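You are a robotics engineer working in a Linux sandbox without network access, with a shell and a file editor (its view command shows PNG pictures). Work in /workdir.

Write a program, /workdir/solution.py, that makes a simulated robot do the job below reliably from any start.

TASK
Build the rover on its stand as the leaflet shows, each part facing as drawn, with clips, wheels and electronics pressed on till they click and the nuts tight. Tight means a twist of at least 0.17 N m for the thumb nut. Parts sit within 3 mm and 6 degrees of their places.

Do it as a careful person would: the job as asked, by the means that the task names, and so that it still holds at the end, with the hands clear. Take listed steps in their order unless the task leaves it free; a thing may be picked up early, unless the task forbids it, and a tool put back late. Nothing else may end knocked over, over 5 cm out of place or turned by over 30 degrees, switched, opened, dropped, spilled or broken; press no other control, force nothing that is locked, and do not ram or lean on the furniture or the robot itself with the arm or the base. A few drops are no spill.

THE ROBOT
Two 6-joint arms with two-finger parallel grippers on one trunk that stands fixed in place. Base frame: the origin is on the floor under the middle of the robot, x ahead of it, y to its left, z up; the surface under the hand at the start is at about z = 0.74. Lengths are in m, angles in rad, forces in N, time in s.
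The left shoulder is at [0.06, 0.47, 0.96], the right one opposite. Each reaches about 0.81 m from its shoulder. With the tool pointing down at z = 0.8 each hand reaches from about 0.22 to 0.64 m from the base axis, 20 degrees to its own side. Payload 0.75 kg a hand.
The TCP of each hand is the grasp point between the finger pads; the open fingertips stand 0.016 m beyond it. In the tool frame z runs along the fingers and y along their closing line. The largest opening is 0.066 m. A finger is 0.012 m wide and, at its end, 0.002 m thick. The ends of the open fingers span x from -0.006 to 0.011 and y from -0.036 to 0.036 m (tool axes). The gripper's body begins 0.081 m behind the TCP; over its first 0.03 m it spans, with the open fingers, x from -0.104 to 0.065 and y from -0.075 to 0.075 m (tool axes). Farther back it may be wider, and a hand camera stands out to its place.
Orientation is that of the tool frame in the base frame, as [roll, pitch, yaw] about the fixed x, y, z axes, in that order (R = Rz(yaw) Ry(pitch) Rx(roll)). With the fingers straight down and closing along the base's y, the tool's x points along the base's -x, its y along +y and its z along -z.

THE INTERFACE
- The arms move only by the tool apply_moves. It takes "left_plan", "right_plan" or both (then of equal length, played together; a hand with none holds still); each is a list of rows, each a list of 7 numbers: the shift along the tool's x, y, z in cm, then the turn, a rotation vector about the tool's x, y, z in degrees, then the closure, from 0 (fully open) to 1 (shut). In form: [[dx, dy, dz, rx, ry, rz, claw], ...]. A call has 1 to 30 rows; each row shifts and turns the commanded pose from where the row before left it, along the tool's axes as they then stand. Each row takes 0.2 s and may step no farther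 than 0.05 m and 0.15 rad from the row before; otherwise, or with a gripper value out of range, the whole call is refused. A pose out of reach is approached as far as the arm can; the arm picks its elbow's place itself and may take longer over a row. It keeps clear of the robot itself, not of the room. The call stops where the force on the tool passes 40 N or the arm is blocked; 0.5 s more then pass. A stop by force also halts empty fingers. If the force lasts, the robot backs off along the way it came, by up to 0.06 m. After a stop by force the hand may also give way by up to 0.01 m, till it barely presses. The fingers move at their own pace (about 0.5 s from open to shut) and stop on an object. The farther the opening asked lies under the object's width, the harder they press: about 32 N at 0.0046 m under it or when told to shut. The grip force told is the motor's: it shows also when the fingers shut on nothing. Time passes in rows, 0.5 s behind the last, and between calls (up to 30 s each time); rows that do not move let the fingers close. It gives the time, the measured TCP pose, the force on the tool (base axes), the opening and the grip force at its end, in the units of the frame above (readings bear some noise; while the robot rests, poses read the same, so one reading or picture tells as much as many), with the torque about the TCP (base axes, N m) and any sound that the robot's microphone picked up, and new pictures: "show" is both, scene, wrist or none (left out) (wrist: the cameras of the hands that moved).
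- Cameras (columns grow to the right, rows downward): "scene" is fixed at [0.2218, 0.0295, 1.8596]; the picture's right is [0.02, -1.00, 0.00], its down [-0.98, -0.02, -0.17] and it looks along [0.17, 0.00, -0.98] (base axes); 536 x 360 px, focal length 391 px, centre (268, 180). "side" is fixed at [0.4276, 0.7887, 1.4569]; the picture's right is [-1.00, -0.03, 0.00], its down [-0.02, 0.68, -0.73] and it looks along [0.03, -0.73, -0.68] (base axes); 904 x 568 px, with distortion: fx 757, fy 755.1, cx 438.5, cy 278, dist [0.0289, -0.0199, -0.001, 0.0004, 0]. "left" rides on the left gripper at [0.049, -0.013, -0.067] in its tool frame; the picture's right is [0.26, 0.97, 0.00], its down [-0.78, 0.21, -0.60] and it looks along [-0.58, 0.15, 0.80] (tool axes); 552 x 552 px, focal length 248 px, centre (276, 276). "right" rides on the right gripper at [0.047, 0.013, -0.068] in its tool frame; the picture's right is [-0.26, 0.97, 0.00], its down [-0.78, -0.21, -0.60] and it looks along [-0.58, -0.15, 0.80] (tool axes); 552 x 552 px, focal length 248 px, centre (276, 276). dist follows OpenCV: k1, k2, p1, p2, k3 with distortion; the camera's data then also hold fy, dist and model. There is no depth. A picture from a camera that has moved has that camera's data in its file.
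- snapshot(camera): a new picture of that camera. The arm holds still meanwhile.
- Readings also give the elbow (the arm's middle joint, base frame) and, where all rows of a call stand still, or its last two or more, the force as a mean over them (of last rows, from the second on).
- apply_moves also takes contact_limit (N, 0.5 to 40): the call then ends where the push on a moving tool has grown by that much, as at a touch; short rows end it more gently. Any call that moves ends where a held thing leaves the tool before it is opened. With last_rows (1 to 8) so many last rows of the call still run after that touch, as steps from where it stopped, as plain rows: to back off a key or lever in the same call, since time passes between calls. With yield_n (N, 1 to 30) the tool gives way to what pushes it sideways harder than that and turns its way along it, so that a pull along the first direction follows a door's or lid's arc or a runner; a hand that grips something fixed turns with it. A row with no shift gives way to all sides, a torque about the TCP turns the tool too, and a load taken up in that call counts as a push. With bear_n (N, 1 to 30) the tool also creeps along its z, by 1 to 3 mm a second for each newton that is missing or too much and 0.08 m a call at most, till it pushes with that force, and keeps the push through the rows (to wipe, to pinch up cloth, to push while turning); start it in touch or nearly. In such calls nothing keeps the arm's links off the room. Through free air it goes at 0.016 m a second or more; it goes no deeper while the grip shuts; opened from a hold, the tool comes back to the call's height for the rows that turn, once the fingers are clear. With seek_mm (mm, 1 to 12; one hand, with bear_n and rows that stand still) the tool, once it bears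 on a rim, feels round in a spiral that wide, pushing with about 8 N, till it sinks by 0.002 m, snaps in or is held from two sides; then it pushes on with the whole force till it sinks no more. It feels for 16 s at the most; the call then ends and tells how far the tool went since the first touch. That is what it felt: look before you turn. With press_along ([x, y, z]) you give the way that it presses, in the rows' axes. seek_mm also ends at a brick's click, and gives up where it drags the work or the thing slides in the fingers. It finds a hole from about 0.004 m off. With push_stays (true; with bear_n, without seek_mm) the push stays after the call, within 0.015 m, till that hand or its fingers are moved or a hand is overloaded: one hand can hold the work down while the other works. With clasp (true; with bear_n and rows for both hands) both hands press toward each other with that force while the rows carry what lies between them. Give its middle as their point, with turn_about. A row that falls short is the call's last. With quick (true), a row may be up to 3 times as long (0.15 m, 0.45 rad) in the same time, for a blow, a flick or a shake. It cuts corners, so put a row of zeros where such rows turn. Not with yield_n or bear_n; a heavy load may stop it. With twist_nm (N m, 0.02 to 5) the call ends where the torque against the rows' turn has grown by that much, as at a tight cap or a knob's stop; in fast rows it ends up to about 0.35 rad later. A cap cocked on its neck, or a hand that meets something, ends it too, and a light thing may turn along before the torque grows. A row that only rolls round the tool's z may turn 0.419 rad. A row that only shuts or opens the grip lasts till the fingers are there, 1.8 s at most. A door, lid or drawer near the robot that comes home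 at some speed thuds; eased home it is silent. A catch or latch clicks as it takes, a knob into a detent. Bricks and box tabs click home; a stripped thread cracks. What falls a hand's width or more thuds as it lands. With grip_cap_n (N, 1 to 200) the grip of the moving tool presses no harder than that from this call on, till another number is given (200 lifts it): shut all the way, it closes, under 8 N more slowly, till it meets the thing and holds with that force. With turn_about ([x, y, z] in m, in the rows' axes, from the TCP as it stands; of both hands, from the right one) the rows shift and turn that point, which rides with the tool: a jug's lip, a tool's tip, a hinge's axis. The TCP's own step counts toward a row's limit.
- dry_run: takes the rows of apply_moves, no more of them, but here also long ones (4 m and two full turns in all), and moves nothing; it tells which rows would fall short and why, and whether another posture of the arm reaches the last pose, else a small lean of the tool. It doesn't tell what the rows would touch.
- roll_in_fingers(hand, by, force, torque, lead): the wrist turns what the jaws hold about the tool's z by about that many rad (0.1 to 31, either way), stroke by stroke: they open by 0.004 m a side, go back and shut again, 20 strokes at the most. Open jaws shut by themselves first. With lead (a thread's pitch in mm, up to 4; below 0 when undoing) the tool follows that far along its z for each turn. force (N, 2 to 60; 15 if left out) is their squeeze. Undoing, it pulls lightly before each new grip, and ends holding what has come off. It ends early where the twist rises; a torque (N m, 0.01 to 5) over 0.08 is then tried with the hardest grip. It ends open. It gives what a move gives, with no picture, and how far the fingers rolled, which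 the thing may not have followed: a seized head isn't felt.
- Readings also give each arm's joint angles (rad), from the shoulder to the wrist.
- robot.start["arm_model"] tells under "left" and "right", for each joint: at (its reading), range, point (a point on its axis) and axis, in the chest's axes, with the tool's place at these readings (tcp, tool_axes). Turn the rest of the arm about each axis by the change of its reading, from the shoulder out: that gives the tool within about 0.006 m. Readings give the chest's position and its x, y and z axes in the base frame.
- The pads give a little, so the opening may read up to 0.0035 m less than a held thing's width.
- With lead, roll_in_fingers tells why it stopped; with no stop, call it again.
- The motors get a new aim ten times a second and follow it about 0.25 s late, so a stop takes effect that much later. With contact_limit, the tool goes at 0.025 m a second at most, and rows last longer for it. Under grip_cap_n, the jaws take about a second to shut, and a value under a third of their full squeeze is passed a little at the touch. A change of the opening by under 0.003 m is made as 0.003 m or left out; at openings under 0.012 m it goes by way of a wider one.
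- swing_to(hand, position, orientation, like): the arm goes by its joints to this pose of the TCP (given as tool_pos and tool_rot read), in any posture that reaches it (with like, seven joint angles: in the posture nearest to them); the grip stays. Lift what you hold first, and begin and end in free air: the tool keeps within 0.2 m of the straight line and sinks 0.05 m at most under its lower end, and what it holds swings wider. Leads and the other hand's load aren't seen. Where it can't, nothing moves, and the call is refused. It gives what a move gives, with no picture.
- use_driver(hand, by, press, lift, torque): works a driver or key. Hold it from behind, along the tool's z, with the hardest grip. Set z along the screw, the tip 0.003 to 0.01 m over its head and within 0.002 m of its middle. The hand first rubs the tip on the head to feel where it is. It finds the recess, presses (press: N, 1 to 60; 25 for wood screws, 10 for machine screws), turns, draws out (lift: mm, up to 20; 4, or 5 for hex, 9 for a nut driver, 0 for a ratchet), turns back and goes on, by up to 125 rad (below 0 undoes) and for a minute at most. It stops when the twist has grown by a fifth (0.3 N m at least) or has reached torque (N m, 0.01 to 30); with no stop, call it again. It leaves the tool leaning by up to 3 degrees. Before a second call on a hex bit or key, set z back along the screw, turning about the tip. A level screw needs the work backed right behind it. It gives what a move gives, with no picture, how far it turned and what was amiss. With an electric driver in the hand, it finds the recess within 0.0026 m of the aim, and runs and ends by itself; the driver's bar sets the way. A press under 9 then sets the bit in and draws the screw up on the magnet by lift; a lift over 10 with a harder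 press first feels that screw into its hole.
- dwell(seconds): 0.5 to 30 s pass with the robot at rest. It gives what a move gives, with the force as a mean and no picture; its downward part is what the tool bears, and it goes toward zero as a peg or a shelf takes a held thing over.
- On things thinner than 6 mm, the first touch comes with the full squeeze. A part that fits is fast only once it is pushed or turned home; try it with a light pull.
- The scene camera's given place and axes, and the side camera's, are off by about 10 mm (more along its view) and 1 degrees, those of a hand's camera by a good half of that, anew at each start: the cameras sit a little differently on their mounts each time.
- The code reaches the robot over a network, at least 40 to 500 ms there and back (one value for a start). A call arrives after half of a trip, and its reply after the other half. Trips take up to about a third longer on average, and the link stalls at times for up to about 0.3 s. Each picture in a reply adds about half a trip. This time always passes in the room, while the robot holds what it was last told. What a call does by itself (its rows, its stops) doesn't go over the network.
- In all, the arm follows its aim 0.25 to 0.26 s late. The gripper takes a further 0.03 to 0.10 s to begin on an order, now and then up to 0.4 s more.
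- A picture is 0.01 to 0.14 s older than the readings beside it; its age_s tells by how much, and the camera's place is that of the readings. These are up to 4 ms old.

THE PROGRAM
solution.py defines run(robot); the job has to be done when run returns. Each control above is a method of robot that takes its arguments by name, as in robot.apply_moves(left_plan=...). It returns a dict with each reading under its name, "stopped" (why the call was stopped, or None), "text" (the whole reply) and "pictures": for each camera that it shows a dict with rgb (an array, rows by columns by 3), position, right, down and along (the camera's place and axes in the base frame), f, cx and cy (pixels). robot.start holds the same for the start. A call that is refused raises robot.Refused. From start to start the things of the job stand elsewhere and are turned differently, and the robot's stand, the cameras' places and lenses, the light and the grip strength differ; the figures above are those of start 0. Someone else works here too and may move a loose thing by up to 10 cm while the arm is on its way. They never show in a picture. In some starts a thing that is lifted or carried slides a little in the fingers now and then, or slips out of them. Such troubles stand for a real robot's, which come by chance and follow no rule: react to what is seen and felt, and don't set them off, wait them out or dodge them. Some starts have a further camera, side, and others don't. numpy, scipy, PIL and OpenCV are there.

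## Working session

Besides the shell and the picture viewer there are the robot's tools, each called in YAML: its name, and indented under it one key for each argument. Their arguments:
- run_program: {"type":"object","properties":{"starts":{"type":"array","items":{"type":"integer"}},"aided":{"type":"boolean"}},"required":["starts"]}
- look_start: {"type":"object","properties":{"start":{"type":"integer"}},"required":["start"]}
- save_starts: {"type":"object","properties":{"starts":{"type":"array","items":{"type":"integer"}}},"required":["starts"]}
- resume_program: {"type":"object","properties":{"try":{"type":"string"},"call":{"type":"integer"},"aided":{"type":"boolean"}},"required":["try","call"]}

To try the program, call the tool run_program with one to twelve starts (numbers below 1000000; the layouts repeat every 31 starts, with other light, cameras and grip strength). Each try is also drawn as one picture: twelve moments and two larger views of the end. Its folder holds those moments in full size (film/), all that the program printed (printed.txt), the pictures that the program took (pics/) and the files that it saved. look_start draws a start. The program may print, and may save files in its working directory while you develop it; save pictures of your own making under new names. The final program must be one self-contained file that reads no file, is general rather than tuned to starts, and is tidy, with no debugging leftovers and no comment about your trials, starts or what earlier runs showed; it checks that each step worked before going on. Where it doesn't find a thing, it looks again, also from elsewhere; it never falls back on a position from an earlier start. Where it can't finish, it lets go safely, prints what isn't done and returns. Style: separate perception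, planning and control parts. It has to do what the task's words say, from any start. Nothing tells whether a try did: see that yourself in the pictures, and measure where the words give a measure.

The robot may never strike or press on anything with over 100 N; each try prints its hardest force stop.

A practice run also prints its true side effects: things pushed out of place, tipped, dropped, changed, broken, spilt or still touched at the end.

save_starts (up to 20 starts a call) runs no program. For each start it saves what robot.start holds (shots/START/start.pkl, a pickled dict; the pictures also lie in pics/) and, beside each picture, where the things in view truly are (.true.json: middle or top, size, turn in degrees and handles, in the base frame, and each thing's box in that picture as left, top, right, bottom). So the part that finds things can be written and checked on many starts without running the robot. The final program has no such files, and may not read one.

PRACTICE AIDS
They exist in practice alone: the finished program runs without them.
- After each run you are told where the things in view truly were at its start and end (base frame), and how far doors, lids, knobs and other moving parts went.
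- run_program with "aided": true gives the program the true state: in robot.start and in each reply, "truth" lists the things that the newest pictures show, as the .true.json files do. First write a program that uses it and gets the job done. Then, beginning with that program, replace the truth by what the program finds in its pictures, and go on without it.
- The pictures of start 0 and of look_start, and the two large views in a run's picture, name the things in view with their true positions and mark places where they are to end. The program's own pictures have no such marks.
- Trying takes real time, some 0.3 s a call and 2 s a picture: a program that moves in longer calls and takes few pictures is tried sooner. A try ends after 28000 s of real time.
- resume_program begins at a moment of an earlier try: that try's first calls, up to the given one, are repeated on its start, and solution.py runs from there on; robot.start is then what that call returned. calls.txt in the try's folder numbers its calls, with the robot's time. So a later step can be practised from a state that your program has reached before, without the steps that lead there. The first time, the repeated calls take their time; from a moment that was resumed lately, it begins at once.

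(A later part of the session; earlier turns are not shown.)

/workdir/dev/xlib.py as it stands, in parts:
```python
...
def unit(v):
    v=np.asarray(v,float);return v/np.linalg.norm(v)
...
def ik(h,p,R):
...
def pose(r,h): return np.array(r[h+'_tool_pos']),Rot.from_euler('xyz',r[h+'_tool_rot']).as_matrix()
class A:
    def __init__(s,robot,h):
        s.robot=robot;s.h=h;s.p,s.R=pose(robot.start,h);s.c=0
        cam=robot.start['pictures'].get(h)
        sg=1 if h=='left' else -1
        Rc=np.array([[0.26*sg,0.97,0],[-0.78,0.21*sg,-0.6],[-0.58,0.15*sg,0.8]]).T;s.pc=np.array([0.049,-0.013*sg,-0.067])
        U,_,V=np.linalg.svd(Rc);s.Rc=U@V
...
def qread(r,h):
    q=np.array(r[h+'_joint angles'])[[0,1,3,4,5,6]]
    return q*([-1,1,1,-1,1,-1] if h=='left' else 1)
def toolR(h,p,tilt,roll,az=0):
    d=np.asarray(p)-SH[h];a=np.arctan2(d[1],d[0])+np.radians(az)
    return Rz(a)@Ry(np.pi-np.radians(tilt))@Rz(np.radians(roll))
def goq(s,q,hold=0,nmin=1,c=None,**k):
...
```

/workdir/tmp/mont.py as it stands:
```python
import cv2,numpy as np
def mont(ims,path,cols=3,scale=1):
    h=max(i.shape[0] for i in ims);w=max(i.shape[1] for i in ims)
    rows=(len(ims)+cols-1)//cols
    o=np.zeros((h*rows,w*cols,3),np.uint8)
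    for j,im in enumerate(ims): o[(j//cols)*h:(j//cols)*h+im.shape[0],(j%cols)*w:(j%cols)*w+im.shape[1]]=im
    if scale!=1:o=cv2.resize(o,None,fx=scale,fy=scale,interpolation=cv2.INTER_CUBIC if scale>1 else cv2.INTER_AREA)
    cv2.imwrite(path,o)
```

run_program:
  starts: [23,4,9]
  aided: true

```text
start 23: the program ran to its end; ended at 232 s after 212 calls; force stops 0; side effects: none; picture: runs/007_start23/film.png
truly, at the start (base frame, m): rover chassis middle [0.357, 0.157, 0.784], turned -92.0 degrees; upper deck middle [0.465, -0.215, 0.767], turned 112.0 degrees; rover battery middle [0.28, -0.018, 0.75], turned 21.0 degrees; rover motor middle [0.238, 0.063, 0.751], turned 23.0 degrees; rover motor middle [0.25, -0.149, 0.751], turned 148.0 degrees; tall spacer middle [0.612, 0.25, 0.761], turned -140.0 degrees; tall spacer middle [0.487, 0.151, 0.761], turned -4.0 degrees; tall spacer middle [0.547, 0.078, 0.761], turned 103.0 degrees; tall spacer middle [0.33, 0.336, 0.761], turned 149.0 degrees; rover wheel middle [0.258, 0.294, 0.776], turned -171.0 degrees; motor clip middle [0.335, 0.048, 0.748], turned -112.0 degrees; rover wheel middle [0.267, -0.266, 0.776], turned 30.0 degrees; motor clip middle [0.235, -0.394, 0.748], turned 174.0 degrees; thumb nut middle [0.568, -0.437, 0.746], turned -140.0 degrees; thumb nut middle [0.614, -0.351, 0.746], turned 77.0 degrees; thumb nut middle [0.457, -0.41, 0.746], turned 39.0 degrees
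truly, at the end (base frame, m): rover chassis middle [0.357, 0.157, 0.784], turned -92.0 degrees; upper deck middle [0.465, -0.215, 0.767], turned 112.0 degrees; rover battery middle [0.28, -0.018, 0.75], turned 21.0 degrees; rover motor middle [0.238, 0.063, 0.751], turned 23.0 degrees; rover motor middle [0.25, -0.149, 0.751], turned 148.0 degrees; tall spacer middle [0.612, 0.25, 0.761], turned -140.0 degrees; tall spacer middle [0.487, 0.151, 0.761], turned -4.0 degrees; tall spacer middle [0.547, 0.078, 0.761], turned 103.0 degrees; tall spacer middle [0.33, 0.336, 0.761], turned 149.0 degrees; rover wheel middle [0.258, 0.294, 0.776], turned -171.0 degrees; motor clip middle [0.335, 0.048, 0.748], turned -112.0 degrees; rover wheel middle [0.267, -0.266, 0.776], turned 30.0 degrees; motor clip middle [0.235, -0.394, 0.748], turned 174.0 degrees; thumb nut middle [0.568, -0.437, 0.746], turned -140.0 degrees; thumb nut middle [0.614, -0.351, 0.746], turned 77.0 degrees; thumb nut middle [0.457, -0.41, 0.746], turned 39.0 degrees
time_s: 1.6
left_tool_pos: [0.419, 0.1008, 0.8967]
left_tool_rot: [-3.14, -0.014, 2.347]
left_ft_force: [1.0, -0.9, 4.2]
left_torque: [0.15, 0.13, 0.0]
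left_width: 0.066
left_gripper_force: 0.1
left_joint angles: [0.799, 0.635, 0.0, 1.169, 0.002, 1.351, 0.003]
left_elbow: [0.2179, 0.3079, 1.166]
right_tool_pos: [0.3413, -0.2408, 1.0389]
right_tool_rot: [-3.135, -0.009, -3.14]
right_ft_force: [0.9, 0.2, -1.0]
right_torque: [0.1, 0.0, -0.01]
right_width: 0.066
right_gripper_force: 0.1
right_joint angles: [0.684, 0.021, 0.0, 1.616, 0.0, 1.517, 0.681]
right_elbow: [0.1111, -0.428, 1.2589]
chest position: [0.0002, 0.0001, 0.96]
chest axes: [[1.0, 0.0, 0.0], [0.0, 1.0, 0.0], [0.0, 0.0, 1.0]]
time_s: 78.3
left_tool_pos: [0.5459, 0.0531, 0.9085]
left_tool_rot: [3.14, 0.579, 2.43]
left_ft_force: [-10.1, 9.2, 0.2]
left_torque: [0.21, 0.05, -0.03]
left_width: 0.066
left_gripper_force: 0.1
left_joint angles: [0.709, 0.707, 0.0, 1.114, 0.0, 0.744, -0.003]
left_elbow: [0.2419, 0.3139, 1.1489]
right_tool_pos: [0.3412, -0.2408, 1.0391]
right_tool_rot: [-3.133, -0.007, -3.138]
right_ft_force: [-0.2, 0.0, -0.1]
right_torque: [-0.01, 0.03, -0.01]
right_width: 0.066
right_gripper_force: 0.0
right_joint angles: [0.684, 0.021, 0.0, 1.616, -0.002, 1.517, 0.681]
right_elbow: [0.1111, -0.428, 1.2589]
chest position: [0.0002, 0.0001, 0.96]
chest axes: [[1.0, 0.0, 0.0], [0.0, 1.0, 0.0], [0.0, 0.0, 1.0]]
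time_s: 156.8
left_tool_pos: [0.2996, 0.3486, 0.9947]
left_tool_rot: [3.141, -0.016, 2.679]
left_ft_force: [4.5, -2.9, 0.7]
left_torque: [-0.13, -0.17, 0.02]
left_width: 0.066
left_gripper_force: 0.0
left_joint angles: [0.468, -0.26, 0.0, 2.07, 0.0, 1.347, 0.005]
left_elbow: [0.042, 0.479, 1.2651]
right_tool_pos: [0.3491, -0.2994, 0.8994]
right_tool_rot: [3.138, -0.005, -2.613]
right_ft_force: [1.0, 0.0, 3.4]
right_torque: [-0.06, 0.16, -0.04]
right_width: 0.066
right_gripper_force: 0.1
right_joint angles: [0.532, 0.07, 0.0, 2.047, 0.003, 1.03, 0.0]
right_elbow: [0.1289, -0.4292, 1.255]
chest position: [0.0002, 0.0001, 0.96]
chest axes: [[1.0, 0.0, 0.0], [0.0, 1.0, 0.0], [0.0, 0.0, 1.0]]

start 4: the program ran to its end; ended at 214 s after 212 calls; force stops 0; side effects: none; picture: runs/007_start4/film.png
truly, at the start (base frame, m): rover chassis middle [0.45, 0.162, 0.784], turned -90.0 degrees; upper deck middle [0.455, -0.257, 0.768], turned -97.0 degrees; rover battery middle [0.321, -0.035, 0.75], turned -51.0 degrees; rover motor middle [0.274, 0.098, 0.751], turned 10.0 degrees; rover motor middle [0.3, -0.144, 0.751], turned 171.0 degrees; tall spacer middle [0.318, 0.207, 0.761], turned -65.0 degrees; tall spacer middle [0.303, 0.255, 0.761], turned 36.0 degrees; tall spacer middle [0.347, 0.058, 0.761], turned -65.0 degrees; tall spacer middle [0.497, 0.374, 0.761], turned 78.0 degrees; rover wheel middle [0.242, 0.176, 0.776], turned 143.0 degrees; motor clip middle [0.435, 0.069, 0.748], turned -67.0 degrees; rover wheel middle [0.267, -0.402, 0.776], turned -1.0 degrees; motor clip middle [0.249, -0.221, 0.748], turned 2.0 degrees; thumb nut middle [0.401, -0.151, 0.746], turned 175.0 degrees; thumb nut middle [0.667, -0.387, 0.746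], turned -120.0 degrees; thumb nut middle [0.486, -0.468, 0.746], turned 171.0 degrees
truly, at the end (base frame, m): rover chassis middle [0.45, 0.162, 0.784], turned -90.0 degrees; upper deck middle [0.455, -0.257, 0.768], turned -97.0 degrees; rover battery middle [0.321, -0.035, 0.75], turned -51.0 degrees; rover motor middle [0.274, 0.098, 0.751], turned 10.0 degrees; rover motor middle [0.3, -0.144, 0.751], turned 171.0 degrees; tall spacer middle [0.318, 0.207, 0.761], turned -65.0 degrees; tall spacer middle [0.303, 0.255, 0.761], turned 36.0 degrees; tall spacer middle [0.347, 0.058, 0.761], turned -65.0 degrees; tall spacer middle [0.497, 0.374, 0.761], turned 78.0 degrees; rover wheel middle [0.242, 0.176, 0.776], turned 143.0 degrees; motor clip middle [0.435, 0.069, 0.748], turned -67.0 degrees; rover wheel middle [0.267, -0.402, 0.776], turned -1.0 degrees; motor clip middle [0.249, -0.221, 0.748], turned 2.0 degrees; thumb nut middle [0.401, -0.151, 0.746], turned 175.0 degrees; thumb nut middle [0.667, -0.387, 0.746], turned -120.0 degrees; thumb nut middle [0.486, -0.468, 0.746], turned 171.0 degrees
time_s: 1.5
left_tool_pos: [0.4199, 0.1008, 0.8971]
left_tool_rot: [-3.141, -0.012, 2.346]
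left_ft_force: [1.7, -1.6, 4.1]
left_torque: [0.21, 0.09, 0.01]
left_width: 0.0661
left_gripper_force: 0.1
left_joint angles: [0.799, 0.635, 0.0, 1.168, 0.0, 1.351, 0.003]
left_elbow: [0.2179, 0.308, 1.166]
right_tool_pos: [0.3035, -0.18, 1.1003]
right_tool_rot: [-3.133, -0.012, -3.138]
right_ft_force: [0.7, 1.3, 0.9]
right_torque: [-0.12, -0.01, -0.04]
right_width: 0.0661
right_gripper_force: 0.1
right_joint angles: [0.871, 0.087, 0.0, 1.328, 0.003, 1.742, 0.867]
right_elbow: [0.115, -0.405, 1.254]
chest position: [0.0, 0.0, 0.9599]
chest axes: [[1.0, 0.0, 0.0], [0.0, 1.0, 0.0], [0.0, 0.0, 1.0]]
time_s: 71.7
left_tool_pos: [0.5462, 0.054, 0.9076]
left_tool_rot: [3.136, 0.58, 2.435]
left_ft_force: [-10.5, 8.5, 0.2]
left_torque: [0.09, 0.21, 0.01]
left_width: 0.0661
left_gripper_force: 0.0
left_joint angles: [0.709, 0.707, 0.0, 1.115, -0.009, 0.742, 0.007]
left_elbow: [0.2418, 0.3141, 1.149]
right_tool_pos: [0.3038, -0.1802, 1.1]
right_tool_rot: [-3.128, -0.007, -3.138]
right_ft_force: [-0.2, 0.7, -0.2]
right_torque: [0.01, 0.0, -0.01]
right_width: 0.0661
right_gripper_force: 0.1
right_joint angles: [0.873, 0.087, 0.0, 1.33, -0.002, 1.74, 0.867]
right_elbow: [0.115, -0.405, 1.254]
chest position: [0.0, 0.0, 0.9599]
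chest axes: [[1.0, 0.0, 0.0], [0.0, 1.0, 0.0], [0.0, 0.0, 1.0]]
time_s: 144.4
left_tool_pos: [0.2996, 0.3489, 0.9956]
left_tool_rot: [3.142, -0.012, 2.676]
left_ft_force: [6.1, -3.8, 0.5]
left_torque: [-0.05, -0.18, 0.01]
left_width: 0.0661
left_gripper_force: 0.1
left_joint angles: [0.466, -0.265, 0.0, 2.07, 0.0, 1.349, 0.0]
left_elbow: [0.0409, 0.4791, 1.2649]
right_tool_pos: [0.3481, -0.3008, 0.8931]
right_tool_rot: [3.14, -0.026, -2.613]
right_ft_force: [7.7, 4.6, -1.3]
right_torque: [-0.2, 0.2, 0.04]
right_width: 0.0661
right_gripper_force: 0.2
right_joint angles: [0.529, 0.091, 0.0, 2.046, 0.002, 1.033, -0.002]
right_elbow: [0.134, -0.4259, 1.2531]
chest position: [0.0, 0.0, 0.9599]
chest axes: [[1.0, 0.0, 0.0], [0.0, 1.0, 0.0], [0.0, 0.0, 1.0]]

start 9: the program ran to its end; ended at 206 s after 212 calls; force stops 0; side effects: none; picture: runs/007_start9/film.png
truly, at the start (base frame, m): rover chassis middle [0.591, 0.179, 0.784], turned -83.0 degrees; upper deck middle [0.533, -0.163, 0.768], turned 76.0 degrees; rover battery middle [0.489, 0.439, 0.75], turned 88.0 degrees; rover motor middle [0.406, 0.12, 0.751], turned 27.0 degrees; rover motor middle [0.37, -0.072, 0.751], turned 149.0 degrees; tall spacer middle [0.427, 0.278, 0.761], turned -73.0 degrees; tall spacer middle [0.358, 0.179, 0.761], turned 38.0 degrees; tall spacer middle [0.644, 0.277, 0.761], turned 25.0 degrees; tall spacer middle [0.332, 0.095, 0.761], turned -70.0 degrees; rover wheel middle [0.392, 0.344, 0.776], turned 165.0 degrees; motor clip middle [0.379, 0.029, 0.748], turned -160.0 degrees; rover wheel middle [0.375, -0.346, 0.776], turned -6.0 degrees; motor clip middle [0.386, 0.273, 0.748], turned -175.0 degrees; thumb nut middle [0.317, -0.157, 0.746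], turned -111.0 degrees; thumb nut middle [0.753, -0.36, 0.746], turned 126.0 degrees; thumb nut middle [0.638, -0.302, 0.746], turned -61.0 degrees
truly, at the end (base frame, m): rover chassis middle [0.591, 0.179, 0.784], turned -83.0 degrees; upper deck middle [0.533, -0.163, 0.768], turned 76.0 degrees; rover battery middle [0.489, 0.439, 0.75], turned 88.0 degrees; rover motor middle [0.406, 0.12, 0.751], turned 27.0 degrees; rover motor middle [0.37, -0.072, 0.751], turned 149.0 degrees; tall spacer middle [0.427, 0.278, 0.761], turned -73.0 degrees; tall spacer middle [0.358, 0.179, 0.761], turned 38.0 degrees; tall spacer middle [0.644, 0.277, 0.761], turned 25.0 degrees; tall spacer middle [0.332, 0.095, 0.761], turned -70.0 degrees; rover wheel middle [0.392, 0.344, 0.776], turned 165.0 degrees; motor clip middle [0.379, 0.029, 0.748], turned -160.0 degrees; rover wheel middle [0.375, -0.346, 0.776], turned -6.0 degrees; motor clip middle [0.386, 0.273, 0.748], turned -175.0 degrees; thumb nut middle [0.317, -0.157, 0.746], turned -111.0 degrees; thumb nut middle [0.753, -0.36, 0.746], turned 126.0 degrees; thumb nut middle [0.638, -0.302, 0.746], turned -61.0 degrees
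time_s: 1.4
left_tool_pos: [0.4164, 0.1042, 0.8926]
left_tool_rot: [3.141, -0.023, 2.344]
left_ft_force: [-7.3, 7.8, 0.6]
left_torque: [0.22, 0.11, 0.04]
left_width: 0.066
left_gripper_force: 0.1
left_joint angles: [0.798, 0.63, 0.0, 1.194, 0.0, 1.342, 0.002]
left_elbow: [0.2169, 0.3092, 1.1669]
right_tool_pos: [0.2809, -0.064, 1.0585]
right_tool_rot: [-3.128, -0.009, -3.135]
right_ft_force: [-2.7, -3.4, -2.7]
right_torque: [0.09, -0.17, -0.04]
right_width: 0.066
right_gripper_force: 0.1
right_joint angles: [1.072, 0.389, 0.0, 1.037, 0.002, 1.733, 1.065]
right_elbow: [0.141, -0.322, 1.2149]
chest position: [0.0001, -0.0001, 0.9598]
chest axes: [[1.0, 0.0, 0.0], [0.0, 1.0, 0.0], [0.0, 0.0, 1.0]]
time_s: 68.8
left_tool_pos: [0.5457, 0.0533, 0.908]
left_tool_rot: [-3.142, 0.578, 2.431]
left_ft_force: [-9.2, 8.5, 1.5]
left_torque: [0.08, 0.2, 0.01]
left_width: 0.066
left_gripper_force: 0.1
left_joint angles: [0.709, 0.707, 0.0, 1.112, 0.0, 0.747, -0.002]
left_elbow: [0.2419, 0.3138, 1.149]
right_tool_pos: [0.2811, -0.064, 1.0583]
right_tool_rot: [-3.127, -0.012, -3.136]
right_ft_force: [0.3, 0.4, -0.5]
right_torque: [-0.03, 0.02, -0.05]
right_width: 0.066
right_gripper_force: 0.0
right_joint angles: [1.07, 0.389, 0.0, 1.037, 0.003, 1.733, 1.065]
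right_elbow: [0.141, -0.322, 1.2149]
chest position: [0.0001, -0.0001, 0.9598]
chest axes: [[1.0, 0.0, 0.0], [0.0, 1.0, 0.0], [0.0, 0.0, 1.0]]
time_s: 139.1
left_tool_pos: [0.3, 0.3502, 0.9949]
left_tool_rot: [-3.141, -0.012, 2.678]
left_ft_force: [5.0, -3.4, 0.1]
left_torque: [-0.11, -0.18, -0.02]
left_width: 0.066
left_gripper_force: 0.0
left_joint angles: [0.463, -0.264, 0.0, 2.072, 0.0, 1.347, -0.002]
left_elbow: [0.0419, 0.479, 1.265]
right_tool_pos: [0.3486, -0.3005, 0.8928]
right_tool_rot: [-3.141, -0.023, -2.616]
right_ft_force: [8.1, 5.2, -2.2]
right_torque: [-0.03, 0.18, -0.03]
right_width: 0.066
right_gripper_force: 0.0
right_joint angles: [0.531, 0.089, 0.0, 2.047, 0.0, 1.028, 0.005]
right_elbow: [0.134, -0.426, 1.2539]
chest position: [0.0001, -0.0001, 0.9598]
chest axes: [[1.0, 0.0, 0.0], [0.0, 1.0, 0.0], [0.0, 0.0, 1.0]]
```

```bash
cd /workdir; ls -la --time-style=full-iso runs/*/log.pkl
```

```text
-rw-r--r-- 1 agent agent 63392476 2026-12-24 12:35:01.285486365 +0000 runs/006_start23/log.pkl
-rw-r--r-- 1 agent agent   881066 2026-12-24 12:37:56.537491783 +0000 runs/007_start23/log.pkl
-rw-r--r-- 1 agent agent   879755 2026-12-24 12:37:55.537491752 +0000 runs/007_start4/log.pkl
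-rw-r--r-- 1 agent agent   881486 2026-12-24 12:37:51.473491627 +0000 runs/007_start9/log.pkl
```

```bash
cd /workdir; cat > tmp/fr.py <<'E'
import sys;sys.path.insert(0,'dev')
from xlib import *
for s in [23,9]:
  log=pickle.load(open(f'runs/007_start{s}/log.pkl','rb'))
  line='';pj=None
  for h,j,q,r in log:
    p,R=pose(r,h);qm=ik(h,p,R)
    if j<0:
        print(line);line='';print(s,h,j,(qm-q)*1000,((qread(r,h)-q)*1000).round(0),r[h+'_ft_force']);q0=q;continue
    if j!=pj: print(line);line=f'j{j} ';pj=j
    line+=f' {(q-q0)[j]*1000:.0f}:{(qm-q0)[j]*1000:.1f}'
E
python3 tmp/fr.py | grep -v '^$' | cut -c1-200
```

```text
23 left -1 [ 0.3328  8.8784 -4.3505 -1.6917  9.4656 -3.8013] [ 0.  9. -5. -2.  9. -3.] [1.0, -0.9, 4.2]
j0  50:50.8 45:49.8 40:42.2 30:31.9 20:22.0 0:2.1 -2:2.0 -4:0.8 -30:-30.6 -20:-23.6 0:-2.2
j1  50:52.8 45:54.4 40:54.4 30:54.1 20:54.9 0:38.1 -2:36.8 -4:34.7 -30:3.3 -20:3.2 0:8.5
j2  50:44.4 45:47.6 40:46.7 30:45.4 20:37.0 0:14.7 -2:6.7 -4:6.1 -30:-21.0 -20:-11.0 0:7.9
j3  50:47.0 45:47.0 40:42.9 30:30.5 20:25.3 0:1.6 -2:1.6 -4:-1.7 -30:-27.5 -20:-27.4 0:-3.7
j4  50:41.3 45:45.5 40:38.9 30:30.7 20:30.2 0:7.9 -2:2.1 -4:-4.5 -30:-22.1 -20:-28.7 0:-8.9
j5  50:40.2 45:46.7 40:38.2 30:30.2 20:22.0 0:3.7 -2:4.1 -4:2.0 -30:-25.4 -20:-25.3 0:-5.7
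23 left -2 [-0.9123 15.0118  6.7769 -0.6561 -2.7901 -2.2643] [ 0. 16.  8.  0. -3. -2.] [3.1, -2.6, 0.8]
23 left -2 [-0.6471 14.3212  9.3842 -0.6512 -4.7066 -1.999 ] [ 0. 16.  8.  0. -3. -2.] [2.1, -2.0, 0.8]
23 left -2 [-0.5124 14.3439 10.3767 -0.6488 -5.7218 -1.8642] [ 0. 16.  9.  0. -5. -2.] [0.9, -1.5, 0.5]
23 left -1 [-0.5811  8.3296 12.0319  0.4247 11.5018  1.6839] [-0.  9. 13. -0. 12.  3.] [-10.1, 9.2, 0.2]
j0  50:52.5 45:47.4 40:43.6 30:33.0 20:21.5 0:0.9 -2:1.0 -4:0.0 -30:-30.0 -20:-23.7 0:0.5
j1  50:57.0 45:57.7 40:58.9 30:58.7 20:57.8 0:36.7 -2:36.0 -4:35.4 -30:11.6 -20:7.6 0:6.7
j2  50:57.8 45:58.0 40:55.2 30:49.1 20:35.4 0:16.5 -2:15.4 -4:6.9 -30:-12.3 -20:-13.0 0:9.2
j3  50:56.5 45:52.6 40:48.4 30:39.2 20:26.8 0:5.1 -2:2.7 -4:-1.2 -30:-27.1 -20:-17.7 0:-5.8
j4  50:45.3 45:49.2 40:49.5 30:35.8 20:30.1 0:13.6 -2:1.2 -4:4.7 -30:-19.1 -20:-20.6 0:4.1
j5  50:41.7 45:41.5 40:41.7 30:31.6 20:17.3 0:-4.4 -2:-4.2 -4:-4.2 -30:-28.2 -20:-14.1 0:-7.5
23 left -2 [ 0.6289 14.9484 10.0454  2.7326  2.8755 -5.7044] [-0. 16.  7.  3.  5. -7.] [-3.6, 3.4, -0.2]
23 left -2 [ 0.3432 15.3651  8.9383  2.9649  3.5667 -6.1138] [-0. 16.  7.  3.  5. -7.] [-4.4, 2.3, -1.1]
23 left -2 [ 0.8415 15.5631  8.2323  1.0652  4.0686 -4.289 ] [-0. 18.  6.  3.  5. -7.] [-2.8, 2.4, 0.6]
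23 right -1 [ 0.7503  2.5955 -1.0501  4.2047  3.45    0.2085] [ 2.  3. -1.  3.  4. -0.] [1.0, 0.0, 3.4]
j0  50:46.3 45:46.4 40:40.0 30:31.1 20:19.0 0:-0.3 -2:-2.8 -4:-3.1 -30:-29.2 -20:-27.0 0:-6.0
j1  50:49.9 45:50.6 40:51.5 30:51.5 20:44.0 0:20.0 -2:18.3 -4:18.1 -30:-4.4 -20:-5.3 0:2.2
j2  50:48.8 45:50.8 40:50.8 30:43.0 20:28.5 0:13.9 -2:6.2 -4:4.6 -30:-15.3 -20:-16.7 0:-1.4
j3  50:43.1 45:43.1 40:41.9 30:34.7 20:24.2 0:6.5 -2:4.2 -4:4.2 -30:-26.6 -20:-20.7 0:-1.9
j4  50:41.9 45:46.0 40:44.3 30:32.3 20:21.5 0:3.1 -2:0.4 -4:0.4 -30:-28.4 -20:-26.8 0:-6.4
j5  50:43.6 45:43.6 40:45.7 30:36.4 20:27.1 0:4.6 -2:4.6 -4:2.3 -30:-22.3 -20:-22.4 0:-2.8
23 right -2 [-0.5517  8.2418  6.4769 -1.915   1.2774 -1.9387] [ 1.  8.  6. -3.  2. -2.] [-4.1, -1.1, 1.3]
23 right -2 [-0.4454  8.6373  5.9539 -1.9128  1.405  -1.8337] [ 1. 10.  6. -3.  2. -2.] [-3.1, -2.5, 0.2]
23 right -2 [-0.3391  9.0328  5.4308 -1.9107  1.5329 -1.7288] [ 1. 10.  5. -3.  2. -2.] [-2.7, -0.5, 0.0]
9 left -1 [ 0.46    3.4564 19.4621  0.5839  0.0821 -1.1756] [ 1.  4. 20.  0.  0. -2.] [-7.3, 7.8, 0.6]
j0  50:51.4 45:51.2 40:42.1 30:32.0 20:22.3 0:-0.5 -2:-0.3 -4:-1.5 -30:-28.7 -20:-22.6 0:-2.5
j1  50:54.5 45:54.9 40:55.2 30:55.5 20:54.7 0:37.9 -2:38.0 -4:29.2 -30:7.9 -20:6.6 0:7.6
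j2  50:54.0 45:57.1 40:47.8 30:43.7 20:29.8 0:12.0 -2:9.6 -4:2.7 -30:-16.1 -20:-9.7 0:2.1
j3  50:45.0 45:47.0 40:44.9 30:33.6 20:22.2 0:6.8 -2:5.7 -4:5.7 -30:-25.4 -20:-19.2 0:-3.7
j4  50:45.7 45:49.4 40:41.3 30:36.9 20:17.1 0:10.7 -2:8.1 -4:4.1 -30:-28.4 -20:-28.8 0:-8.5
j5  50:46.7 45:46.9 40:41.0 30:31.8 20:23.7 0:2.8 -2:-1.0 -4:-1.0 -30:-19.0 -20:-19.0 0:-6.7
9 left -2 [-1.0717 15.2539  9.0992  0.4809 -5.3496 -6.6856] [ 0. 16.  9.  0. -5. -5.] [1.6, -2.6, 0.6]
9 left -2 [-1.3277 14.5496 10.6997  1.5044 -6.2386 -7.1807] [ 0. 16.  9.  0. -5. -5.] [2.4, -1.2, 0.2]
9 left -2 [-1.0533 15.7264  9.3184  1.4955 -4.0345 -6.9009] [ 0. 16.  9.  2. -5. -5.] [1.1, -1.5, 0.2]
9 left -1 [-0.3005  8.2699 13.4839 -0.7431 11.1117  1.9425] [-0.  9. 11. -0. 15.  2.] [-9.2, 8.5, 1.5]
j0  50:53.2 45:47.5 40:44.8 30:31.6 20:22.0 0:-1.6 -2:-1.5 -4:-1.6 -30:-30.5 -20:-23.0 0:0.6
j1  50:54.4 45:56.0 40:55.5 30:55.7 20:54.9 0:39.2 -2:38.4 -4:37.7 -30:9.8 -20:9.8 0:9.2
j2  50:42.2 45:45.5 40:46.2 30:42.4 20:34.4 0:17.4 -2:11.7 -4:10.5 -30:-8.8 -20:-9.2 0:11.6
j3  50:41.0 45:43.3 40:39.5 30:23.6 20:17.7 0:7.9 -2:4.4 -4:-2.2 -30:-30.9 -20:-24.3 0:6.1
j4  50:48.7 45:42.1 40:43.8 30:33.1 20:28.6 0:2.6 -2:3.3 -4:3.9 -30:-31.8 -20:-16.3 0:-9.4
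j5  50:45.1 45:44.9 40:42.2 30:37.6 20:22.6 0:5.7 -2:5.7 -4:5.7 -30:-33.6 -20:-22.9 0:-6.1
9 left -2 [-0.3852 16.2469 11.5273  2.0985 -1.9084 -6.0813] [-0. 18.  9.  2. -1. -5.] [0.8, -0.6, 0.7]
9 left -2 [-0.5077 16.1531 12.3883  2.2018 -2.6753 -6.2615] [-0. 18.  9.  2. -1. -5.] [0.4, -0.8, 0.3]
9 left -2 [-0.1201 16.4986 11.7553  1.88   -2.3885 -5.698 ] [-0. 18.  9.  2. -1. -5.] [0.2, -0.2, 0.5]
9 right -1 [ 1.1021 22.085  -0.808  -0.5383  1.726   6.0016] [ 1. 22. -1.  0.  2.  5.] [8.1, 5.2, -2.2]
j0  50:47.1 45:46.4 40:47.0 30:29.1 20:24.4 0:3.7 -2:1.7 -4:-0.8 -30:-25.4 -20:-26.9 0:-4.4
j1  50:50.2 45:50.3 40:49.7 30:50.1 20:42.1 0:21.6 -2:21.7 -4:21.5 -30:-7.9 -20:-8.5 0:0.1
j2  50:47.8 45:47.3 40:47.3 30:47.9 20:33.7 0:15.1 -2:14.7 -4:10.1 -30:-14.7 -20:-14.5 0:2.3
j3  50:43.1 45:45.4 40:45.4 30:34.8 20:26.6 0:6.6 -2:6.6 -4:0.7 -30:-28.9 -20:-28.9 0:-3.1
j4  50:44.9 45:45.6 40:42.4 30:31.7 20:19.2 0:5.1 -2:5.2 -4:2.1 -30:-27.6 -20:-25.6 0:-9.4
j5  50:51.6 45:51.6 40:42.7 30:40.4 20:21.3 0:2.3 -2:2.3 -4:-5.5 -30:-31.5 -20:-21.3 0:-8.7
9 right -2 [ 0.6275  7.5008  9.7553 -0.7751 -7.2602 -6.3429] [ 1.  8. 10.  0. -5. -9.] [3.0, 1.6, 2.1]
9 right -2 [ 1.3898  7.2371  9.7273 -0.7791 -4.9681 -5.5799] [ 1.  8. 10.  0. -5. -9.] [3.2, 0.9, -0.3]
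9 right -2 [ 1.4351  6.7743 10.7326 -0.7787 -5.5105 -5.5345] [ 1.  8. 11.  0. -5. -9.] [2.0, 1.0, 0.7]
```

```bash
cd /workdir
cat > dev/x2.py <<'E'
def run(robot):
    L=A(robot,'left');Rr=A(robot,'right')
    def home(H):
        p=[0.25,0.45*(1 if H.h=='left' else -1),1.0];H.goq(ik(H.h,p,toolR(H.h,p,0,0)))
    home(Rr)
    log=[]
    def look(H,name,t,views,zmin,zb=0.84):
        for (tilt,roll,az,dist) in views:
            R=toolR(H.h,t,tilt,roll,az)
            d=R@unit(np.array([0,0,0.016])-H.pc)
            for dd in np.arange(dist,0.4,0.005):
                p=np.array(t)-d*dd-R@H.pc
                pts=np.array([[x,y,z] for x,y,z in [(0,.036,.016),(0,-.036,.016),(.065,.075,-.081),(.065,-.075,-.081),(-.104,.075,-.081),(-.104,-.075,-.081)]])@R.T+p
                if pts[0:2,2].min()>zmin and pts[2:,2].min()>zb:break
            q=ik(H.h,p,R)
            if q is None or q[4]<0.25 or q[4]>2.1 or abs(q[5])>3: continue
            for pp,RR in [(H.p,H.R),(p,R)]:
                if np.linalg.norm(H.p-p)>0.05 and pp[2]<0.87:
                    qq=ik(H.h,[pp[0],pp[1],0.87],RR)
                    if qq is not None: H.goq(qq)
            r=H.goq(q,hold=1,show='wrist')
            log.append((name,H.h,{k:v for k,v in r.items()}))
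    V=lambda d:[(0,-160,0,d),(0,-80,0,d),(-25,0,0,d),(0,0,0,d),(25,0,0,d),(0,80,0,d),(0,160,0,d)]
    look(L,'chassis',[0.357,0.157,0.76],V(0.17),0.845)
    look(L,'chassis',[0.40,0.157,0.76],V(0.13),0.84)
    look(L,'chassis',[0.31,0.157,0.76],V(0.13),0.84)
    look(L,'wheel',[0.258,0.294,0.776],[(0,-60,0,.12),(15,-30,0,.12),(15,30,0,.12),(0,60,0,.12),(0,150,0,.12),(-20,150,0,.12),(-20,-150,0,.12)],0.825)
    look(L,'motor',[0.238,0.063,0.751],V(0.10),0.785)
    look(L,'clip',[0.335,0.048,0.748],V(0.10),0.785)
    look(L,'battery',[0.28,-0.018,0.75],V(0.11),0.785)
    L.goq(ik('left',L.p+[0,0.05,0.1],L.R))
    home(L)
    look(Rr,'stand',[0.436,-0.055,0.77],V(0.14),0.81)
    look(Rr,'deck',[0.465,-0.215,0.767],V(0.14),0.815)
    look(Rr,'beacon',[0.319,-0.386,0.75],V(0.10),0.78)
    look(Rr,'board',[0.413,-0.544,0.745],V(0.10),0.775,0.8)
    look(Rr,'sensor',[0.528,-0.498,0.748],V(0.10)+[(45,0,0,.1),(40,0,40,.1),(40,0,-40,.1)],0.775,0.77)
    look(Rr,'nut',[0.568,-0.437,0.746],V(0.1)[2:5],0.775,0.8)
    look(Rr,'holder',[0.394,-0.403,0.75],V(0.13)[1:4],0.79)
    Rr.goq(ik('right',Rr.p+[0,0.0,0.1],Rr.R))
    pickle.dump(log,open('log.pkl','wb'))
E
cat dev/xlib.py dev/x2.py > solution.py; rm runs/006_start23/pics/*; cat > tmp/v.py <<'E'
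import pickle,sys,cv2
from mont import *
log=pickle.load(open(sys.argv[1]+'/log.pkl','rb'))
if len(sys.argv)<3: print([(i,n) for i,(n,h,r) in enumerate(log) if i==0 or log[i-1][0]!=n],len(log));sys.exit()
x0,y0,x1,y1,sc,cols=eval(sys.argv[3])
ims=[]
for i in eval(sys.argv[2]):
    n,h,r=log[i]
    im=r['pictures'][h]['rgb'][y0:y1,x0:x1,::-1].copy();im=cv2.resize(im,None,fx=sc,fy=sc,interpolation=cv2.INTER_CUBIC);cv2.putText(im,str(i),(5,25),0,0.8,(0,255,255),2);ims.append(im)
mont(ims,'tmp/a.png',cols)
E
```

```text
(no output)
```

run_program:
  starts: [23]
  aided: true

```text
start 23: the program ran to its end; ended at 380 s after 156 calls; force stops 0; side effects: none; picture: runs/008_start23/film.png
truly, at the start (base frame, m): rover chassis middle [0.357, 0.157, 0.784], turned -92.0 degrees; upper deck middle [0.465, -0.215, 0.767], turned 112.0 degrees; rover battery middle [0.28, -0.018, 0.75], turned 21.0 degrees; rover motor middle [0.238, 0.063, 0.751], turned 23.0 degrees; rover motor middle [0.25, -0.149, 0.751], turned 148.0 degrees; tall spacer middle [0.612, 0.25, 0.761], turned -140.0 degrees; tall spacer middle [0.487, 0.151, 0.761], turned -4.0 degrees; tall spacer middle [0.547, 0.078, 0.761], turned 103.0 degrees; tall spacer middle [0.33, 0.336, 0.761], turned 149.0 degrees; rover wheel middle [0.258, 0.294, 0.776], turned -171.0 degrees; motor clip middle [0.335, 0.048, 0.748], turned -112.0 degrees; rover wheel middle [0.267, -0.266, 0.776], turned 30.0 degrees; motor clip middle [0.235, -0.394, 0.748], turned 174.0 degrees; thumb nut middle [0.568, -0.437, 0.746], turned -140.0 degrees; thumb nut middle [0.614, -0.351, 0.746], turned 77.0 degrees; thumb nut middle [0.457, -0.41, 0.746], turned 39.0 degrees
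truly, at the end (base frame, m): rover chassis middle [0.357, 0.157, 0.784], turned -92.0 degrees; upper deck middle [0.465, -0.215, 0.767], turned 112.0 degrees; rover battery middle [0.28, -0.018, 0.75], turned 21.0 degrees; rover motor middle [0.238, 0.063, 0.751], turned 23.0 degrees; rover motor middle [0.25, -0.149, 0.751], turned 148.0 degrees; tall spacer middle [0.612, 0.25, 0.761], turned -140.0 degrees; tall spacer middle [0.487, 0.151, 0.761], turned -4.0 degrees; tall spacer middle [0.547, 0.078, 0.761], turned 103.0 degrees; tall spacer middle [0.33, 0.336, 0.761], turned 149.0 degrees; rover wheel middle [0.258, 0.294, 0.776], turned -171.0 degrees; motor clip middle [0.335, 0.048, 0.748], turned -112.0 degrees; rover wheel middle [0.267, -0.266, 0.776], turned 30.0 degrees; motor clip middle [0.235, -0.394, 0.748], turned 174.0 degrees; thumb nut middle [0.568, -0.437, 0.746], turned -140.0 degrees; thumb nut middle [0.614, -0.351, 0.746], turned 77.0 degrees; thumb nut middle [0.457, -0.41, 0.746], turned 39.0 degrees
time_s: 144.3
left_tool_pos: [0.2329, 0.0728, 0.8007]
left_tool_rot: [3.136, -0.108, 2.004]
left_ft_force: [6.2, -11.9, -1.9]
left_torque: [0.24, 0.28, 0.06]
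left_width: 0.0657
left_gripper_force: 0.0
left_joint angles: [1.162, 0.579, 0.0, 1.63, -0.003, 1.04, 0.024]
left_elbow: [0.1449, 0.2729, 1.1781]
left hand out of reach, approached as far as the arm can: row 4 (row 4: the arm would meet the robot's body; short by 0.009 m and 0.105 rad)
right_tool_pos: [0.2486, -0.4482, 1.0]
right_tool_rot: [3.128, 0.002, -3.039]
right_ft_force: [-0.2, 0.0, 0.3]
right_torque: [0.02, -0.02, -0.02]
right_width: 0.066
right_gripper_force: 0.3
right_joint angles: [0.101, -0.552, 0.0, 2.281, 0.014, 1.414, -0.005]
right_elbow: [-0.046, -0.481, 1.2469]
left joints allow a turn about the tool's z of: [2.967, -2.967]
chest position: [0.0002, 0.0001, 0.96]
chest axes: [[1.0, 0.0, 0.0], [0.0, 1.0, 0.0], [0.0, 0.0, 1.0]]
```

```bash
cd /workdir; python3 tmp/v.py runs/008_start23;  python3 tmp/v.py runs/008_start23 "[2,5,9,12,15,16]" "(70,0,500,380,1.5,3)"
```

```text
[(0, 'chassis'), (21, 'wheel'), (28, 'motor'), (34, 'clip'), (40, 'battery'), (46, 'stand'), (52, 'deck'), (59, 'beacon'), (65, 'board'), (71, 'sensor'), (79, 'nut'), (81, 'holder')] 84
```

View /workdir/tmp/a.png

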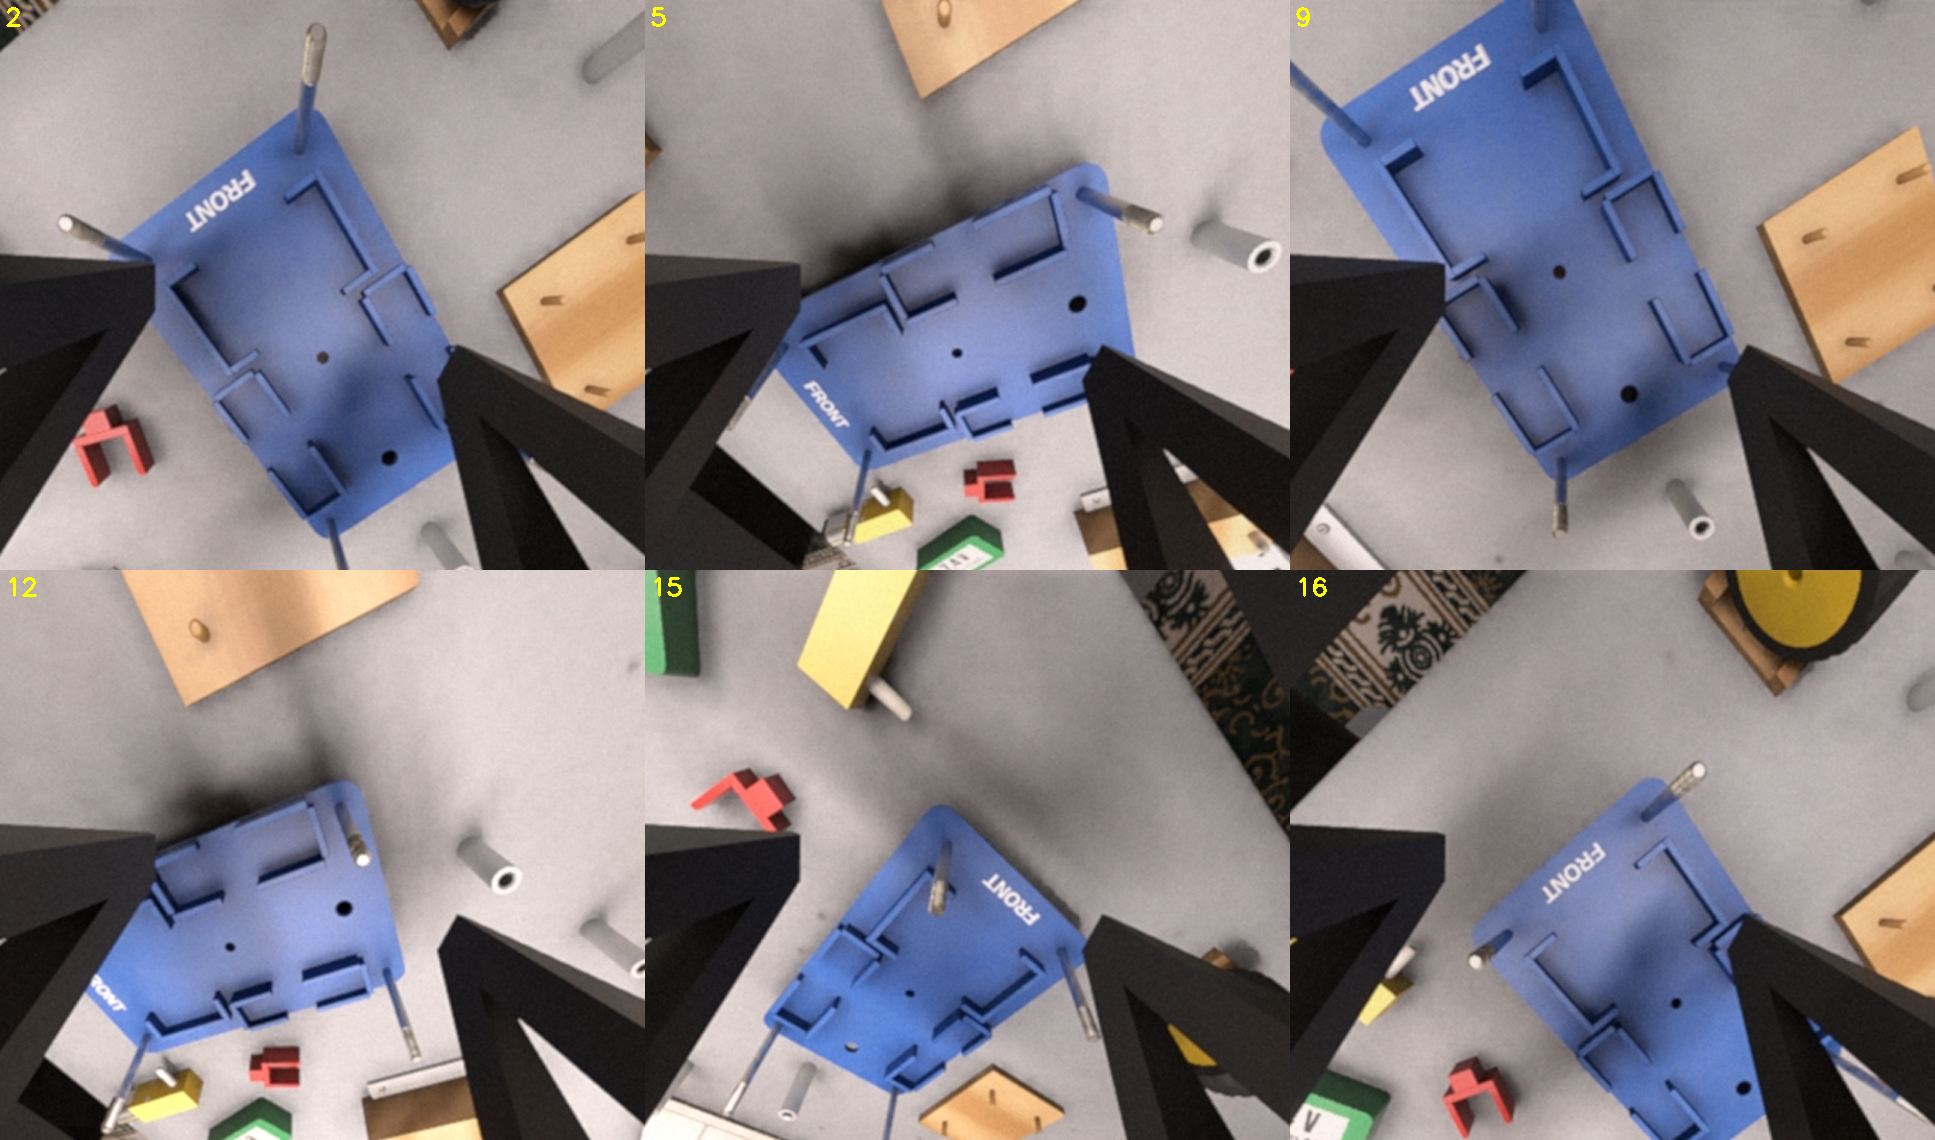

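```bash
cd /workdir; python3 tmp/v.py runs/008_start23 "range(21,41)" "(170,60,430,320,1.5,5)"
```

```text
(no output)
```

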